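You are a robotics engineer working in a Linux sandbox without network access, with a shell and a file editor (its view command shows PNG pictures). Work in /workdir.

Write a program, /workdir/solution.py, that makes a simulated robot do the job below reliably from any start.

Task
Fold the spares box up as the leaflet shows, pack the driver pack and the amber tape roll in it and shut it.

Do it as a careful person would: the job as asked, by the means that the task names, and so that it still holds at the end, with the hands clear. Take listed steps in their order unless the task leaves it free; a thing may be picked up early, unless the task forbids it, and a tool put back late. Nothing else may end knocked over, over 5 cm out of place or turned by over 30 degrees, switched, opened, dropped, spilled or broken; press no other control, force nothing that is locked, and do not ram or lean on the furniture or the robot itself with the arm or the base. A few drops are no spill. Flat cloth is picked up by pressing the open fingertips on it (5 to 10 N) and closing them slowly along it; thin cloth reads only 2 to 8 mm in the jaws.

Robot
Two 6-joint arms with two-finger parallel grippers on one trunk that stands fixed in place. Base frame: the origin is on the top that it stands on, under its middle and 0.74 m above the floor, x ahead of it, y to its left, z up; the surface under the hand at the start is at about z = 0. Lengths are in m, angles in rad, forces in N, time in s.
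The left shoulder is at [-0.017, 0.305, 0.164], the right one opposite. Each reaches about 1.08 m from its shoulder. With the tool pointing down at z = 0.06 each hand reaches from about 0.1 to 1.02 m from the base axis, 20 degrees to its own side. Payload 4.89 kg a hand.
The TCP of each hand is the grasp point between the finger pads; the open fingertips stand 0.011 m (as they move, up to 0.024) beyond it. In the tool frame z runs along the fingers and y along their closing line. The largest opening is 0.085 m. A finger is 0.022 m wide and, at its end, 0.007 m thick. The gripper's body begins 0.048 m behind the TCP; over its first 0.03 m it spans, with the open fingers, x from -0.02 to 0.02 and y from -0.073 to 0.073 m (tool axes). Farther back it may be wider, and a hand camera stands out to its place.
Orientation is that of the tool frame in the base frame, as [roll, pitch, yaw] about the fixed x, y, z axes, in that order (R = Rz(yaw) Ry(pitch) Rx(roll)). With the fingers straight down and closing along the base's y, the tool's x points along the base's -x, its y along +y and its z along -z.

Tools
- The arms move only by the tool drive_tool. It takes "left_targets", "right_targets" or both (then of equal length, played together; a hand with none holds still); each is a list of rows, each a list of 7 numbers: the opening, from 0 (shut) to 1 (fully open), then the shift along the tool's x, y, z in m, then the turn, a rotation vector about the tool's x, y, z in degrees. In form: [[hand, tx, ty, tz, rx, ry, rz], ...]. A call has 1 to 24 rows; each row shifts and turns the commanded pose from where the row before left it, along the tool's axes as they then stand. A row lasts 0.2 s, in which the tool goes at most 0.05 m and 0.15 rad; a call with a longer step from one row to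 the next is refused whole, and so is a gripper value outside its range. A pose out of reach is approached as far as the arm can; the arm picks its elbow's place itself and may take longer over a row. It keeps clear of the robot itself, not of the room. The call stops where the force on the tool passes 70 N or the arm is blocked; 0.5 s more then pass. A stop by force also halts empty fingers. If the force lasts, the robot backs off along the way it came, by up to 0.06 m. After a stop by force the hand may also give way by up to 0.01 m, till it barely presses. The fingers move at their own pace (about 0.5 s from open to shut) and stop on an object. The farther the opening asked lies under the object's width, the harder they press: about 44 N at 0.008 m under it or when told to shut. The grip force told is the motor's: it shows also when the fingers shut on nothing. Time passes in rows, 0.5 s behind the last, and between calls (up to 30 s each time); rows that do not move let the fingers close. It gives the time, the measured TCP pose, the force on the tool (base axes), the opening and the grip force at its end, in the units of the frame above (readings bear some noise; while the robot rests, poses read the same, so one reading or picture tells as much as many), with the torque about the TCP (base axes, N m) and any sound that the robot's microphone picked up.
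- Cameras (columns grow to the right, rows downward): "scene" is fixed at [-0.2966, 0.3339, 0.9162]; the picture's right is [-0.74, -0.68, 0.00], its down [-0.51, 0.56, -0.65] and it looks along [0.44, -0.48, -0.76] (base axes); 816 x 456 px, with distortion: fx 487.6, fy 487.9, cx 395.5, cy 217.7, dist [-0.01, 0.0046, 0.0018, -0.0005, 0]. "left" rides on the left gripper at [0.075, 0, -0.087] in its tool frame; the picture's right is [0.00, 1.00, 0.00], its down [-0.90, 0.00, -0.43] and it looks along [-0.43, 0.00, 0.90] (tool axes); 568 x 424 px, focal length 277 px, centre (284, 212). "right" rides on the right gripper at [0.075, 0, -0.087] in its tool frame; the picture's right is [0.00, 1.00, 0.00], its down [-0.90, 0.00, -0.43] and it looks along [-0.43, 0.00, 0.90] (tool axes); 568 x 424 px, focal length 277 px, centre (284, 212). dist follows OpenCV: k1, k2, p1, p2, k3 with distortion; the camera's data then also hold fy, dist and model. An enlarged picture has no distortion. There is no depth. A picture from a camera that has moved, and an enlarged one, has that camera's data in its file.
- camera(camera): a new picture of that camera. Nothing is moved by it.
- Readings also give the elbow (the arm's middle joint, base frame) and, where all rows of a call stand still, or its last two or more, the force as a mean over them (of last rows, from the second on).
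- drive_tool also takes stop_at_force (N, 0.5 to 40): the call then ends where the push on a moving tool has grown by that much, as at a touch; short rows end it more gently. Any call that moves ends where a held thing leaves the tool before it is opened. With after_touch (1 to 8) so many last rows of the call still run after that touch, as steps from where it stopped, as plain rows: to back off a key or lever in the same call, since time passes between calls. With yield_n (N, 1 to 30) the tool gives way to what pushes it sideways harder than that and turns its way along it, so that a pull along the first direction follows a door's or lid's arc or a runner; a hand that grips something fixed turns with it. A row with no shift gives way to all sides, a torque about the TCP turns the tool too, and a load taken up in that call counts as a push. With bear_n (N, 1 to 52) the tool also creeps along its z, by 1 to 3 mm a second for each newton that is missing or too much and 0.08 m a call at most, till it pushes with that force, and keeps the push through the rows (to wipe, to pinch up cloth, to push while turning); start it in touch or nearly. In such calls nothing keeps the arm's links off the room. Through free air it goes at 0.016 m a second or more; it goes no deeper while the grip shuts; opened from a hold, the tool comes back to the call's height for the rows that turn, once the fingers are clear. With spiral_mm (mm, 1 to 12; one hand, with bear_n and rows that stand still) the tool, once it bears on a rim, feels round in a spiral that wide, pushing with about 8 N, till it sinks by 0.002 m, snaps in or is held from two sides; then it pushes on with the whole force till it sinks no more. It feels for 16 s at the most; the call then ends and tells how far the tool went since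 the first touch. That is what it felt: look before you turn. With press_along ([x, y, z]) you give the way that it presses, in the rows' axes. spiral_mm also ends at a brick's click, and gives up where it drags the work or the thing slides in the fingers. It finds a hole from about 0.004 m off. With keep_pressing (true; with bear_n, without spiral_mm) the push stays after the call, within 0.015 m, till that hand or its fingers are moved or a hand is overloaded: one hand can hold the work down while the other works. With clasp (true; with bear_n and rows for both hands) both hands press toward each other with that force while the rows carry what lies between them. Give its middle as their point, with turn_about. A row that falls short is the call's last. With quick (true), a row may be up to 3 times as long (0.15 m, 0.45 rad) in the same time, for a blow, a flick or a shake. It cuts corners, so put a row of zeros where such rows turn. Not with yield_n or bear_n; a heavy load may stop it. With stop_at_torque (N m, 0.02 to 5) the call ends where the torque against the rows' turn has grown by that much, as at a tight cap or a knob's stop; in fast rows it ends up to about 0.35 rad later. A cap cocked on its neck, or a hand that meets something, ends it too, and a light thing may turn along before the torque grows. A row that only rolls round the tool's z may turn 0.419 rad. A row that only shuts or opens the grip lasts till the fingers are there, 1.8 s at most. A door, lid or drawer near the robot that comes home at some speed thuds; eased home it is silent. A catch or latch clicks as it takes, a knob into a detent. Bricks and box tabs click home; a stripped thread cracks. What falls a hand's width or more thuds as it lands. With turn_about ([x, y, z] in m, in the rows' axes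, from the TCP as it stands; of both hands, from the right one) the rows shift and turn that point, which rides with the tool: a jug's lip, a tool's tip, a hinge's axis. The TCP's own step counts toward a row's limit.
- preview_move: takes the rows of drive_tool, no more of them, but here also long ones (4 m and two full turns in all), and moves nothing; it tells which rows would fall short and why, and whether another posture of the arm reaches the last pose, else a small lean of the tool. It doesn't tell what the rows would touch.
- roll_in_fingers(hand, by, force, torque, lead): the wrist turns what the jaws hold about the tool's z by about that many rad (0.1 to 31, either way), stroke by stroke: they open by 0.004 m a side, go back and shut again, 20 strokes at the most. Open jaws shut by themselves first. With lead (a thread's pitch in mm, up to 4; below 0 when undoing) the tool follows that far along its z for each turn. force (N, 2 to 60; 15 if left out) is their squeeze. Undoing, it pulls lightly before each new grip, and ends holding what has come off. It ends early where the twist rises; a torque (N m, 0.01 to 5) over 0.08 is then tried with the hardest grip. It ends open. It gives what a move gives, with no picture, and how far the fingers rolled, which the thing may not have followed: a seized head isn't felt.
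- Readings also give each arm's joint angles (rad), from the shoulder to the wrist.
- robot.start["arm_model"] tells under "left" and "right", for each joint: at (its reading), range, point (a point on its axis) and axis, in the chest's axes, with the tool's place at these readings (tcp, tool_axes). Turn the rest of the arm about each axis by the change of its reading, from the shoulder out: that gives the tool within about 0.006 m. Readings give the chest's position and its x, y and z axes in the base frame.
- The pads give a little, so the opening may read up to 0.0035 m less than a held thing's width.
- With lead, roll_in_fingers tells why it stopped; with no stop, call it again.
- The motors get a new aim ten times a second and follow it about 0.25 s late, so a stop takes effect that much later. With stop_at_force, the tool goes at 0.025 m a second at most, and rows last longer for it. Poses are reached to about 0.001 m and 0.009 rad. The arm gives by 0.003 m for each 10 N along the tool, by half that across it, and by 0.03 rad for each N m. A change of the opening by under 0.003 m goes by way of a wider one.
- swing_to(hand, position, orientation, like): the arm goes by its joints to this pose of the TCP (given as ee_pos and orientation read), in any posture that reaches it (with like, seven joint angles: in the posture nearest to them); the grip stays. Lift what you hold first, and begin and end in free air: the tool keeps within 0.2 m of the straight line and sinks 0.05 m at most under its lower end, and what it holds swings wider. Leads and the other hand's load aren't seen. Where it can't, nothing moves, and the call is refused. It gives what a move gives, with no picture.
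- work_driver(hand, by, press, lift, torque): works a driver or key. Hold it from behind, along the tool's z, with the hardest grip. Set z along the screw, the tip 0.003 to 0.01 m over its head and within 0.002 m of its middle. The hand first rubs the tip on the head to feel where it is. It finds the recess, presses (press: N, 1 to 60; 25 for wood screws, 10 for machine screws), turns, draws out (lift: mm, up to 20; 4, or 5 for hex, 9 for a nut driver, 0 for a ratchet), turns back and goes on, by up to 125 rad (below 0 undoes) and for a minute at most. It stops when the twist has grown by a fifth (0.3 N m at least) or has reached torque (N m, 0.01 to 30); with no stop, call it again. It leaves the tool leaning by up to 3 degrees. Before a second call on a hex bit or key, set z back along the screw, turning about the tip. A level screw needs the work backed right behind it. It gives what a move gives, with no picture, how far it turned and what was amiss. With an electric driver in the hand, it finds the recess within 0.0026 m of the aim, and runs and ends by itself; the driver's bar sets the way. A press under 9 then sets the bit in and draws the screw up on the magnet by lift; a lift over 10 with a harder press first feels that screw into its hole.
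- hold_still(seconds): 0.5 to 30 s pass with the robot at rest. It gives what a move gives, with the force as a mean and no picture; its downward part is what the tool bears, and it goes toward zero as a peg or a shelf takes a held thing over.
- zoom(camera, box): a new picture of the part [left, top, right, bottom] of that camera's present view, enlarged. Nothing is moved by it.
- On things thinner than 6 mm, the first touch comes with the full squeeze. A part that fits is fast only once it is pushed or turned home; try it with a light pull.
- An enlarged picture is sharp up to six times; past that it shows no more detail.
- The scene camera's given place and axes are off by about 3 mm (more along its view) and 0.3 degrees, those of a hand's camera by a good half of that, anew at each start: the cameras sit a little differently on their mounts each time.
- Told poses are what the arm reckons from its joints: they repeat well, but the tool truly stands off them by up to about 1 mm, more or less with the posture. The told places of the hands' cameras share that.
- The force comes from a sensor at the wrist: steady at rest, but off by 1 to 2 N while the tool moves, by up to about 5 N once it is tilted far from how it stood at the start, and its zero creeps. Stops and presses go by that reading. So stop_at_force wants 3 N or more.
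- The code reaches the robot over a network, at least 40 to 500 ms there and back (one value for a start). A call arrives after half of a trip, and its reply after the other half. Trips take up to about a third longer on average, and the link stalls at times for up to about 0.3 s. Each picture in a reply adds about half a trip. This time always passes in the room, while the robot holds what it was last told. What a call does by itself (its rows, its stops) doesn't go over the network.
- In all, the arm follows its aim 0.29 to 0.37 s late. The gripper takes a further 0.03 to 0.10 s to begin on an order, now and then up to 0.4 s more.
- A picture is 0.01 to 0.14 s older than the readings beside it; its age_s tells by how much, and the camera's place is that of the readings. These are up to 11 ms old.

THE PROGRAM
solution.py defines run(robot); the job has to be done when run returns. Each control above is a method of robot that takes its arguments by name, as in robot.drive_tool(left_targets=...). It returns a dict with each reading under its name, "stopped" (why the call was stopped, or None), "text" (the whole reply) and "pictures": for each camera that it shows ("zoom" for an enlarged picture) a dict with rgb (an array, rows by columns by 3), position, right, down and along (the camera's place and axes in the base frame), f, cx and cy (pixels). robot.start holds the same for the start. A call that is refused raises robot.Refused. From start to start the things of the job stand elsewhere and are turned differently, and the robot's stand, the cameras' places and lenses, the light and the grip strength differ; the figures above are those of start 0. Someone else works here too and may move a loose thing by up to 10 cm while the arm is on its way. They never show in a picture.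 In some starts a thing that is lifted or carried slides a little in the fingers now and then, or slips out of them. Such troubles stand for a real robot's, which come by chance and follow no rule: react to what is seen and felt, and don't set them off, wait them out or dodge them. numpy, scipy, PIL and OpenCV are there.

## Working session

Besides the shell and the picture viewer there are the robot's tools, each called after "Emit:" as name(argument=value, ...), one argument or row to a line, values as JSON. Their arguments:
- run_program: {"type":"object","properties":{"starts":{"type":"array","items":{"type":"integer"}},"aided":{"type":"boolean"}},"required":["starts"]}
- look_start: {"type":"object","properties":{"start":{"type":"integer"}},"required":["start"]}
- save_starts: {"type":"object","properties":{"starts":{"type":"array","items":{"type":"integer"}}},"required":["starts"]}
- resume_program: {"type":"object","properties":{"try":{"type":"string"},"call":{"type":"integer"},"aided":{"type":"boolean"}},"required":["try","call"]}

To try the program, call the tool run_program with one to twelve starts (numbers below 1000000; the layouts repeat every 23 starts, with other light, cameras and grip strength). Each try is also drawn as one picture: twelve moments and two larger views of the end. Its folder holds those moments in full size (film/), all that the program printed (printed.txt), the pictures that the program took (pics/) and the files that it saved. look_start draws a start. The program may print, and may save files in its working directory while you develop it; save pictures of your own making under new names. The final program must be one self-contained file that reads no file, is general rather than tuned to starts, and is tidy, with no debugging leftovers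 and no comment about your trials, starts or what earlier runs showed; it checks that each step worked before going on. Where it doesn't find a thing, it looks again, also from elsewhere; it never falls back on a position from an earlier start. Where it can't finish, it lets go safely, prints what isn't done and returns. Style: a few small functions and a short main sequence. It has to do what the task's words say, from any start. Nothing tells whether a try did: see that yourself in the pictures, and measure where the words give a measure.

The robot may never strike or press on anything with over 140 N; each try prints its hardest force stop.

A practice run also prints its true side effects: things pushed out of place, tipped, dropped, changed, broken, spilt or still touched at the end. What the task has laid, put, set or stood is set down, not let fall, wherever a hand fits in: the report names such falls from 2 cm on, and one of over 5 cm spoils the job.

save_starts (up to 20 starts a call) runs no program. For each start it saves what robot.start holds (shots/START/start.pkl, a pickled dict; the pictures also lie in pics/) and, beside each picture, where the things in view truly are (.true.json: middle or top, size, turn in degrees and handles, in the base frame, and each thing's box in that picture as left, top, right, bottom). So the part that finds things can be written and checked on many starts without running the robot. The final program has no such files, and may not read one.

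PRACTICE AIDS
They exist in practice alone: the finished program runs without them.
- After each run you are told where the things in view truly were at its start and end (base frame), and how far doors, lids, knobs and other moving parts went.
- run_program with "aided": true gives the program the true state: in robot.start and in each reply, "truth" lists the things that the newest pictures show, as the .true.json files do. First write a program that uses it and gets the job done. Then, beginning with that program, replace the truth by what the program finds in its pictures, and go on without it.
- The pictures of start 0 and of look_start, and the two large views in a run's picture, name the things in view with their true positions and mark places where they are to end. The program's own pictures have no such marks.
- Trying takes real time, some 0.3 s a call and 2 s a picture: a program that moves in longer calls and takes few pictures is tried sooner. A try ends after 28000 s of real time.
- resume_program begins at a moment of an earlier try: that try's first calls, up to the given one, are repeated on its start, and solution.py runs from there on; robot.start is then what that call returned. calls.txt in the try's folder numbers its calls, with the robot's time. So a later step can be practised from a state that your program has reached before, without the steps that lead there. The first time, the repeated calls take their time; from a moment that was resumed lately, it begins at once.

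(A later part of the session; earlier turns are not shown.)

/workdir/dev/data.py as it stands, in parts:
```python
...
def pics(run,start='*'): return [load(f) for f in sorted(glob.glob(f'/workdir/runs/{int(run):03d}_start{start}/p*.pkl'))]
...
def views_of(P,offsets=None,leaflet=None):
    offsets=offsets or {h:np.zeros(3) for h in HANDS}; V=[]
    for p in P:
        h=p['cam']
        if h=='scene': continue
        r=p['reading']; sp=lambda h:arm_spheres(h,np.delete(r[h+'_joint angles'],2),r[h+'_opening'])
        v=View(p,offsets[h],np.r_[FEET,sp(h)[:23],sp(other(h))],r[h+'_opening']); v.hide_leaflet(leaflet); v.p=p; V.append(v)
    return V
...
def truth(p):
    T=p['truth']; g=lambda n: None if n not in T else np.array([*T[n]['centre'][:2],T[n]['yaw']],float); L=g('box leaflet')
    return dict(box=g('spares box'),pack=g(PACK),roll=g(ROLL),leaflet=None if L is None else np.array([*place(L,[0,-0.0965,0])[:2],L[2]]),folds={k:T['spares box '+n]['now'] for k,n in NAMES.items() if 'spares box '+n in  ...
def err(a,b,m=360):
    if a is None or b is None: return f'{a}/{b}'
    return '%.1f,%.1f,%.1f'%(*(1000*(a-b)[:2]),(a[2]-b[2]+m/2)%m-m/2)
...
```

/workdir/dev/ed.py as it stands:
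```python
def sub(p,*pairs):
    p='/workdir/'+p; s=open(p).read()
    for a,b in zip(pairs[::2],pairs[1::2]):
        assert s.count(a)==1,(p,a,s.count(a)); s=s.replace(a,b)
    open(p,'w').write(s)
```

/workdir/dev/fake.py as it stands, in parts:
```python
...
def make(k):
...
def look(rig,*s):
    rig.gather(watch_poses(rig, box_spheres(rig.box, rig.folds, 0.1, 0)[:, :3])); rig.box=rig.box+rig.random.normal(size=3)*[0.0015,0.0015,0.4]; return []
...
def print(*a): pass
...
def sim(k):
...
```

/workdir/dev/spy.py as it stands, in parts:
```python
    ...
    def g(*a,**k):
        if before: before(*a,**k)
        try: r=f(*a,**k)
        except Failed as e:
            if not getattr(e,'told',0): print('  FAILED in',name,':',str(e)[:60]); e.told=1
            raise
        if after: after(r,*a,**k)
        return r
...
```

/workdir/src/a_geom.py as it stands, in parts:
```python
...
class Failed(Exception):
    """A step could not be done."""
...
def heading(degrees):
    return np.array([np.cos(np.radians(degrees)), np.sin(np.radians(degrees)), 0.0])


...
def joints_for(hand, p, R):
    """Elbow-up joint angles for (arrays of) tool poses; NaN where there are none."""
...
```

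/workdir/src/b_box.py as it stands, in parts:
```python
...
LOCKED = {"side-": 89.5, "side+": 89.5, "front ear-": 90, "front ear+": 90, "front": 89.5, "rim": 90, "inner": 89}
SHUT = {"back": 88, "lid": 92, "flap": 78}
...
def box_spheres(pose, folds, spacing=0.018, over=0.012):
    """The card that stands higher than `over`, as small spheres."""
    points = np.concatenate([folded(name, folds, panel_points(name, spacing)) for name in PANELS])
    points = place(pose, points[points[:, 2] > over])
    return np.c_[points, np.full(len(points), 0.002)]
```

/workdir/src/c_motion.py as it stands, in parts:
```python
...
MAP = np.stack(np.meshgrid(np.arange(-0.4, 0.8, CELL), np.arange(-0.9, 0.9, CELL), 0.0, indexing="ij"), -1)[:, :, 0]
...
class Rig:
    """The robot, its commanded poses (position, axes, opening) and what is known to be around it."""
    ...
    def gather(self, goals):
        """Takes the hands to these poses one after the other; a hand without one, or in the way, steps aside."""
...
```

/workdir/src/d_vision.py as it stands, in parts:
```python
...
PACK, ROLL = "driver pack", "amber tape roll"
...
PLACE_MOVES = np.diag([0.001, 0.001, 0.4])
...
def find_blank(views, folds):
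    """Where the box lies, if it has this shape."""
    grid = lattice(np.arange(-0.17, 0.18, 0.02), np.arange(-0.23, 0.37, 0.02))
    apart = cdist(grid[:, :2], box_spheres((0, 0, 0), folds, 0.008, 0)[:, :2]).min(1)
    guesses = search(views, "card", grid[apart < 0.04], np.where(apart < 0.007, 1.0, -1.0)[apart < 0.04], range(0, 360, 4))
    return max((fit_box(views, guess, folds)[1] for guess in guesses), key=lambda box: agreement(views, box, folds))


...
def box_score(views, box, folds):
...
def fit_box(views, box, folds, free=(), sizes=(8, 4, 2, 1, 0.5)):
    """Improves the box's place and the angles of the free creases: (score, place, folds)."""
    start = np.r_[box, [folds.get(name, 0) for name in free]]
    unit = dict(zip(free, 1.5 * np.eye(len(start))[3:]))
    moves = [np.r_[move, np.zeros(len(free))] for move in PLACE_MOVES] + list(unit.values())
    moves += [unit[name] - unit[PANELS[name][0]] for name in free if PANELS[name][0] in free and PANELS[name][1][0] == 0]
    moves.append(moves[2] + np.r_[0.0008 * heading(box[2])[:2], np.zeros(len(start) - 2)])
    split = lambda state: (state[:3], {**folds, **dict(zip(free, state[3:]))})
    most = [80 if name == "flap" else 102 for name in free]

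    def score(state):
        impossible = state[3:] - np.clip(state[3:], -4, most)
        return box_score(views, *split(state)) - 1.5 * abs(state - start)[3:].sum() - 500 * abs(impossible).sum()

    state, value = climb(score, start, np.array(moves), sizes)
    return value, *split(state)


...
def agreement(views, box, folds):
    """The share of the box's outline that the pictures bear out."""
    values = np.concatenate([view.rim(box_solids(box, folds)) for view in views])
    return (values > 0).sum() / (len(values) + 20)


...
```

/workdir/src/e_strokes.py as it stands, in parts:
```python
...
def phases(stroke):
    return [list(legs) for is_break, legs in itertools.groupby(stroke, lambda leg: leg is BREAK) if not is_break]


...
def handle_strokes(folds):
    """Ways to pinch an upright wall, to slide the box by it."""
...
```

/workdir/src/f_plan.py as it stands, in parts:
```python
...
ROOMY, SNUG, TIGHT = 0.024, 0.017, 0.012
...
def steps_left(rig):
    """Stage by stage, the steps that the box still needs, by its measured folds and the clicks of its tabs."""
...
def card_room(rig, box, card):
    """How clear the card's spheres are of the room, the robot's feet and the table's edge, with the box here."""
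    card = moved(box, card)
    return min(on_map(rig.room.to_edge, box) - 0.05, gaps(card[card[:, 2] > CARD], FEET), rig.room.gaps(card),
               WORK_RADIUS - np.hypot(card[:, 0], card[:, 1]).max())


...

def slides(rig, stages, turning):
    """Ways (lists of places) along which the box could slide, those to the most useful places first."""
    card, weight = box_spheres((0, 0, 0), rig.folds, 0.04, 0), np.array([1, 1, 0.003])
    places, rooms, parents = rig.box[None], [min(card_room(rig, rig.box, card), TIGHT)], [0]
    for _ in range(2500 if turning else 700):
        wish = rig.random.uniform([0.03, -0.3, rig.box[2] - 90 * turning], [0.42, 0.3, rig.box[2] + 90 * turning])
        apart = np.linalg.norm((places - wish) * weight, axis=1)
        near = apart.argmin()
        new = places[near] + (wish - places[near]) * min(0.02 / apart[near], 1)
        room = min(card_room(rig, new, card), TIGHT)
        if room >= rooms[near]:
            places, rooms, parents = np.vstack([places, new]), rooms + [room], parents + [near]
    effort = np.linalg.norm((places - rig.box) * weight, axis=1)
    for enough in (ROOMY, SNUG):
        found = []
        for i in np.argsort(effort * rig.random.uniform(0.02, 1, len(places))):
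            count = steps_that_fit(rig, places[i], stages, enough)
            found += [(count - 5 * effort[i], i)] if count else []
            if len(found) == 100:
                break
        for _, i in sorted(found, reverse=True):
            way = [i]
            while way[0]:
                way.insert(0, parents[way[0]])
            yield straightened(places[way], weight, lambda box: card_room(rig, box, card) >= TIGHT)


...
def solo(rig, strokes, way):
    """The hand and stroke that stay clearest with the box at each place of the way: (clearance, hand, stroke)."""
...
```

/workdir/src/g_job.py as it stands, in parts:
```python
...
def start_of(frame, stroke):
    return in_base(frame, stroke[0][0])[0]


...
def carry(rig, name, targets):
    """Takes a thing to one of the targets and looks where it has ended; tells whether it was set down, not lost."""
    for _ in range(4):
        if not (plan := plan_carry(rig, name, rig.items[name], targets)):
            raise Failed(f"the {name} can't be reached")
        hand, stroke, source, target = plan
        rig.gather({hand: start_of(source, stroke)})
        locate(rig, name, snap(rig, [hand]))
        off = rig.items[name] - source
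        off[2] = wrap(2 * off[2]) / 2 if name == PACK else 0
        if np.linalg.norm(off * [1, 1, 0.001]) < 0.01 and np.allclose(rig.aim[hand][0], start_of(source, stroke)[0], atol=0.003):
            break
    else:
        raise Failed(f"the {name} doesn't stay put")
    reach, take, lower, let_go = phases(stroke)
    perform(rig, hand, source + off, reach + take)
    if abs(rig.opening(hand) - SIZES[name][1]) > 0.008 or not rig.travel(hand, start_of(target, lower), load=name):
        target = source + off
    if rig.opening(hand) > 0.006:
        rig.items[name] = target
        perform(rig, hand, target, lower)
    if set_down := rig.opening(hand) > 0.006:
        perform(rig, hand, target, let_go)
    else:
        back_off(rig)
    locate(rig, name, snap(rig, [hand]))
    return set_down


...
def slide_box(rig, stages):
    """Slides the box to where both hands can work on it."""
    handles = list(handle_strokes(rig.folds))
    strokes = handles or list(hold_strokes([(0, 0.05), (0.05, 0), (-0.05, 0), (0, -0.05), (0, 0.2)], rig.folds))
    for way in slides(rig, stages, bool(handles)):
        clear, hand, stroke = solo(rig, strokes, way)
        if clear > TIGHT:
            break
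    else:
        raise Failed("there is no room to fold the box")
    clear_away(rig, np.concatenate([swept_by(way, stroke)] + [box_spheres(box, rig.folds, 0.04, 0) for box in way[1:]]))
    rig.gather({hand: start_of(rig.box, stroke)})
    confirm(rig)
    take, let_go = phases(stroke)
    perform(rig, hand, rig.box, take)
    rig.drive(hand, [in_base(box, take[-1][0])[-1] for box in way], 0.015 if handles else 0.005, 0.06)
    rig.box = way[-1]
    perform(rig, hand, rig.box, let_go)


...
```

```bash
cd /workdir/dev; cat > v4.py <<'E'
from data import *
import time
def test(run,start,i,n=2):
    P=pics(run,start)[i-n+1:i+1]; p=P[-1]; V=views_of(P,p['offsets'],p['leaflet']); T=truth(p)
    f={**p['folds'],**LOCKED,**SHUT}; before={**f,'back':6,'lid':0,'flap':68}
    for sh in (before,{**before,'back':47,'lid':46},{**before,'back':45,'lid':25}):
      for guess in [p['box'],find_blank(V,sh)]:
        at=fit_box(V,guess,sh,sizes=(16,8,4,2,1))[1]
        t=time.time(); _,b,g=fit_box(V,at,sh,['back','lid','flap','wing-','wing+'],(8,4,2,1,0.5)); print(run,start,i,err(at,T['box']),err(b,T['box']),'a=%.2f'%agreement(V,b,g),round(box_score(V,b,g)),[(round(T['folds'].get(k,0)),round(g.get(k,0))) for k in ('back','lid','flap')],round(time.time()-t))
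for a in [(82,2,107,4),(82,2,81)]: test(*a)
E
python3 v4.py; grep -E "goal|^# " ../runs/074_start1/log.txt | tr '\n' ' ' | tr -s ' '
```

```text
82 2 107 5.7,124.7,0.3 1.0,72.2,0.7 a=0.74 97507 [(46, 43), (25, 0), (55, 36)] 3
82 2 107 -4.2,-89.6,179.8 -4.1,-89.6,179.6 a=0.67 69571 [(46, -4), (25, -4), (55, 80)] 1
82 2 107 -3.7,-52.9,-0.5 -3.7,-50.9,-0.5 a=0.74 90637 [(46, 40), (25, 54), (55, 80)] 1
82 2 107 -3.4,-53.0,-0.6 -3.4,-51.0,-0.6 a=0.74 90661 [(46, 40), (25, 54), (55, 80)] 1
82 2 107 219.3,-208.5,9.9 219.3,-208.5,9.9 a=0.00 0 [(46, 45), (25, 25), (55, 68)] 0
82 2 107 -2.4,1.9,0.4 -2.4,2.4,0.4 a=0.97 119848 [(46, 45), (25, 25), (55, 55)] 1
82 2 81 -1.1,3.3,-1.9 -1.9,5.3,-0.1 a=0.97 83323 [(40, 41), (17, 13), (68, 72)] 1
82 2 81 -0.7,-3.0,-1.6 -1.5,-0.5,-0.4 a=0.96 83070 [(40, 52), (17, 2), (68, 76)] 1
82 2 81 8.7,-89.4,-0.7 7.4,-89.4,-0.3 a=0.71 72446 [(40, 46), (17, 47), (68, 78)] 0
82 2 81 7.3,-89.7,-0.4 7.3,-89.7,-0.4 a=0.71 72405 [(40, 47), (17, 46), (68, 76)] 0
82 2 81 1.7,-30.4,-0.7 1.2,-30.4,-0.5 a=0.84 80614 [(40, 45), (17, 25), (68, 68)] 1
82 2 81 1.2,-30.3,-0.6 1.2,-30.3,-0.6 a=0.84 80610 [(40, 45), (17, 25), (68, 68)] 1
# slide # carry driver pack # carry driver pack <goal> [ 0.179 -0.191 -17.6 ] # side- # side+ # back ear- # back ear+ # slide <goal> [ 0.18 -0.05 -7.463] # front ear- # front ear+ # slide <goal> [ 0.189 0.082 -4.659] # hook # hook # hook # slide <goal> [ 0.179 -0.087 72.087] # tuck # slide <goal> [ 0.228 -0.209 16.895] # wing+ # slide <goal> [ 0.181 -0.105 -4.89 ] # wing- # slide <goal> [ 0.112 -0.248 -21.788] # flap # slide <goal> [ 0.12 -0.128 -75.301] # loosen # carry driver pack # carry amber tape roll # shut 
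```

```bash
cd /workdir/dev; python3 - <<'E'
from ed import sub
sub('src/d_vision.py','''    moves = [np.r_[move, np.zeros(len(free))] for move in PLACE_MOVES] + list(unit.values())
''','''    shift = lambda length, yaw: np.r_[length * heading(box[2] + yaw), np.zeros(len(free))]
    moves = [np.r_[move, np.zeros(len(free))] for move in PLACE_MOVES] + list(unit.values())
    # Pairs of changes that leave much of the outline where it is.
''','''    moves.append(moves[2] + np.r_[0.0008 * heading(box[2])[:2], np.zeros(len(start) - 2)])
''','''    moves += [unit[name] + shift(0.004, 90) for name in free if name in ("back", "lid")] + [moves[2] + shift(0.0008, 0)]
''')
E
python3 v4.py; for s in 1 2 3 4; do SEED=$s timeout 250 python3 fake.py 1 2>&1 | cut -c1-330 & [ $((s%2)) = 0 ] && wait; done
```

```text
82 2 107 5.7,124.7,0.3 -2.6,-1.5,0.9 a=0.85 116736 [(46, 64), (25, 2), (55, 52)] 1
82 2 107 -4.2,-89.6,179.8 -4.1,-89.6,179.6 a=0.67 69571 [(46, -4), (25, -4), (55, 80)] 1
82 2 107 -3.7,-52.9,-0.5 -1.6,-2.5,-0.5 a=0.95 119270 [(46, 37), (25, 37), (55, 49)] 2
82 2 107 -3.4,-53.0,-0.6 -1.6,-2.6,-0.6 a=0.95 119265 [(46, 37), (25, 37), (55, 49)] 2
82 2 107 219.3,-208.5,9.9 219.3,-208.5,9.9 a=0.00 0 [(46, 45), (25, 25), (55, 68)] 0
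82 2 107 -2.4,1.9,0.4 -2.5,-1.6,0.4 a=0.99 120510 [(46, 46), (25, 26), (55, 50)] 1
82 2 81 -1.1,3.3,-1.9 -1.6,-2.2,0.1 a=1.00 83703 [(40, 44), (17, 13), (68, 74)] 1
82 2 81 -0.7,-3.0,-1.6 -1.4,-7.0,-0.6 a=0.95 83180 [(40, 56), (17, 1), (68, 80)] 1
82 2 81 8.7,-89.4,-0.7 -0.4,-2.0,-0.7 a=0.95 82919 [(40, 31), (17, 29), (68, 65)] 1
82 2 81 7.3,-89.7,-0.4 -0.8,-1.9,-0.4 a=0.95 82887 [(40, 31), (17, 29), (68, 66)] 1
82 2 81 1.7,-30.4,-0.7 -0.6,-2.5,-0.7 a=0.99 83332 [(40, 35), (17, 24), (68, 68)] 1
82 2 81 1.2,-30.3,-0.6 -0.9,-2.3,-0.4 a=0.98 83289 [(40, 34), (17, 25), (68, 68)] 1
1: (0.02,-0.24,-18) pack>-0.04,-0.70 (0.15,-0.20,-17)... (0.17,-0.18,13).. (0.18,-0.05,0). (0.18,-0.15,84).. (0.20,0.02,158).. (0.17,0.14,184).. pack>0.14,0.14 roll>0.21,0.15 (0.15,-0.12,262). cpu 28 t 975
1: (0.02,-0.24,-18) pack>-0.04,-0.70 (0.16,-0.19,-18)... (0.17,-0.19,-78).. (0.11,-0.13,-125). (0.18,-0.17,-93). (0.16,-0.16,-94). (0.15,0.17,-173).. (0.19,0.04,-189). (0.18,0.05,-185). pack>0.14,0.04 roll>0.22,0.05 (0.12,-0.16,-99). cpu 30 t 1027
1: (0.02,-0.24,-18) pack>-0.08,-0.66 (0.17,-0.19,-19).... (0.17,-0.08,-16).. (0.18,0.07,1). (0.17,0.19,-7). (0.17,-0.11,-5).. (0.10,-0.24,-16). (0.14,-0.13,-77). pack>0.16,-0.16 roll>0.13,-0.10. cpu 29 t 948
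1: (0.02,-0.24,-18) pack>0.21,-0.42 pack>0.21,-0.42 pack>0.21,-0.42 (0.16,-0.17,-17)... (0.15,-0.07,-18).. (0.12,-0.13,-73).. (0.18,-0.15,-90). (0.14,0.17,-171).. (0.16,0.07,-174).. pack>-0.04,-0.18 pack>0.14,0.06 roll>0.21,0.07 (0.19,-0.12,-91). cpu 35 t 1011
```

```bash
cd /workdir/dev; cat > zz.py <<'E'
exec(open('/workdir/dev/fake.py').read().split("if __name__=='__main__'")[0])
print=builtins.print
rig,l=make(1); rig.box=np.array([0.05,-0.21,-30.]); rig.folds={**LOCKED,'back ear-':90,'back ear+':90}; rig.clicks=2
card=box_spheres((0,0,0),rig.folds,0.04,0); print(card_room(rig,rig.box,card))
n=0
for way in slides(rig,steps_left(rig),True):
    n+=1
    if n<6: print(len(way),way[-1],solo(rig,list(handle_strokes(rig.folds)),way)[:2])
print(n)
rig,l=make(1); rig.random=np.random.default_rng(4); rig.room.bare_around=np.minimum(0.7-MAP[...,0],rig.room.to_edge); rig.items={PACK:l['pack'],ROLL:l['roll']}
_r=Rig.route
def route(s,h,g,load):
    q=_r(s,h,g,load)
    if q is None: print('no route',h,s.aim[h][0],joints_for(h,*s.aim[h][:2]),g[0],joints_for(h,*g[:2]))
    return q
Rig.route=route
look(rig); slide_box(rig,steps_left(rig))
E
python3 zz.py
```

```text
0.0181919359991361
11 [ 0.19 -0.13 -0.2 ] (np.float64(0.05059510137901453), 'right')
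12 [ 0.19 -0.1   0.86] (np.float64(0.034739336968999376), 'right')
13 [ 0.2  -0.08  2.93] (np.float64(0.029064030729731304), 'right')
16 [ 0.16 -0.02 -4.54] (np.float64(0.020582465486436188), 'right')
13 [ 0.21 -0.08  7.75] (np.float64(0.03788136144456902), 'right')
39
no route right [ 0.22 -0.43  0.1 ] [-0.67 -0.47  2.54  1.57  1.74  2.84] [-0.37  0.22  0.1 ] [2.09 1.1  0.49 1.18 1.91 2.49]
no route right [ 0.22 -0.43  0.1 ] [-0.67 -0.47  2.54  1.57  1.74  2.84] [-0.37  0.22  0.1 ] [2.09 1.1  0.49 1.18 1.91 2.49]
no route right [ 0.22 -0.43  0.1 ] [-0.67 -0.47  2.54  1.57  1.74  2.84] [-0.37  0.22  0.1 ] [2.09 1.1  0.49 1.18 1.91 2.49]
```

```bash
cd /workdir/dev; cat > zz.py <<'E'
exec(open('/workdir/dev/fake.py').read().split("if __name__=='__main__'")[0])
_s=slide_box
def slide_box(rig,st):
    try: _s(rig,st)
    except Failed:
        print=builtins.print
        card=box_spheres((0,0,0),rig.folds,0.04,0); print(list(rig.box),card_room(rig,rig.box,card))
        n=0
        for way in slides(rig,steps_left(rig),True):
            n+=1
            if n<6: print(len(way),way[-1],solo(rig,list(handle_strokes(rig.folds)),way)[:2])
        print(n); raise SystemExit
sim(1)
E
python3 zz.py
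```

```text
[np.float64(0.051450814982046136), np.float64(-0.2129548091691386), np.float64(-29.507662272837496)] 0.01629661786988104
0
```

```bash
cd /workdir/dev; python3 - <<'E'
from ed import sub
sub('src/f_plan.py','def slides(rig, stages, turning):','def slides(rig, stages, turning, margin):',
'[min(card_room(rig, rig.box, card), TIGHT)]','[min(card_room(rig, rig.box, card), margin)]',
'room = min(card_room(rig, new, card), TIGHT)','room = min(card_room(rig, new, card), margin)',
'lambda box: card_room(rig, box, card) >= TIGHT)','lambda box: card_room(rig, box, card) >= margin)')
sub('src/g_job.py','''    for way in slides(rig, stages, bool(handles)):''','''    for way in (way for margin in (TIGHT, 0.005) for way in slides(rig, stages, bool(handles), margin)):''',
'''    for _ in range(4):
        if not (plan''','''    for _ in range(6):
        if not (plan''',
'''        rig.gather({hand: start_of(source, stroke)})
''','''        reach, take, lower, let_go = phases(stroke)
        rig.gather({hand: start_of(source, reach)})
        if rig.route(hand, start_of(target, lower), name) is None:
            targets = [spot for spot in targets if np.linalg.norm((spot - target)[:2]) > 0.1] or targets
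            continue
''','''start_of(source, stroke)[0], atol''','''start_of(source, reach)[0], atol''',
'''        raise Failed(f"the {name} doesn't stay put")
    reach, take, lower, let_go = phases(stroke)
''','''        raise Failed(f"the {name} can't be picked up")
''')
E
for s in 0 4; do SEED=$s timeout 250 python3 fake.py 1 2>&1 | cut -c1-330 & done; wait; ./b spy
```

```text
1: (0.02,-0.24,-18) pack>-0.04,-0.70 (0.15,-0.21,-18).. (0.15,-0.18,-62)... (0.17,0.09,-3).. (0.16,-0.07,35). (0.21,-0.02,7). (0.05,-0.21,-30). [slide_box ['wing-']: there is no room to fold the box] [slide_box ['wing-']: there is no room to fold the box] [slide_box ['wing-']: there is no room to fold the box] [slide_box ['wing-
1: (0.02,-0.24,-18) [carry driver pack: the driver pack can't be reached] [slide_box ['side-', 'side+']: the driver pack can't be reached] [carry driver pack: the driver pack can't be reached] [slide_box ['side-', 'side+']: the driver pack can't be reached] pack>-0.04,-0.70 (0.14,-0.21,-18)... (0.16,-0.06,-9).. (0.16,-0.12,-78).
```

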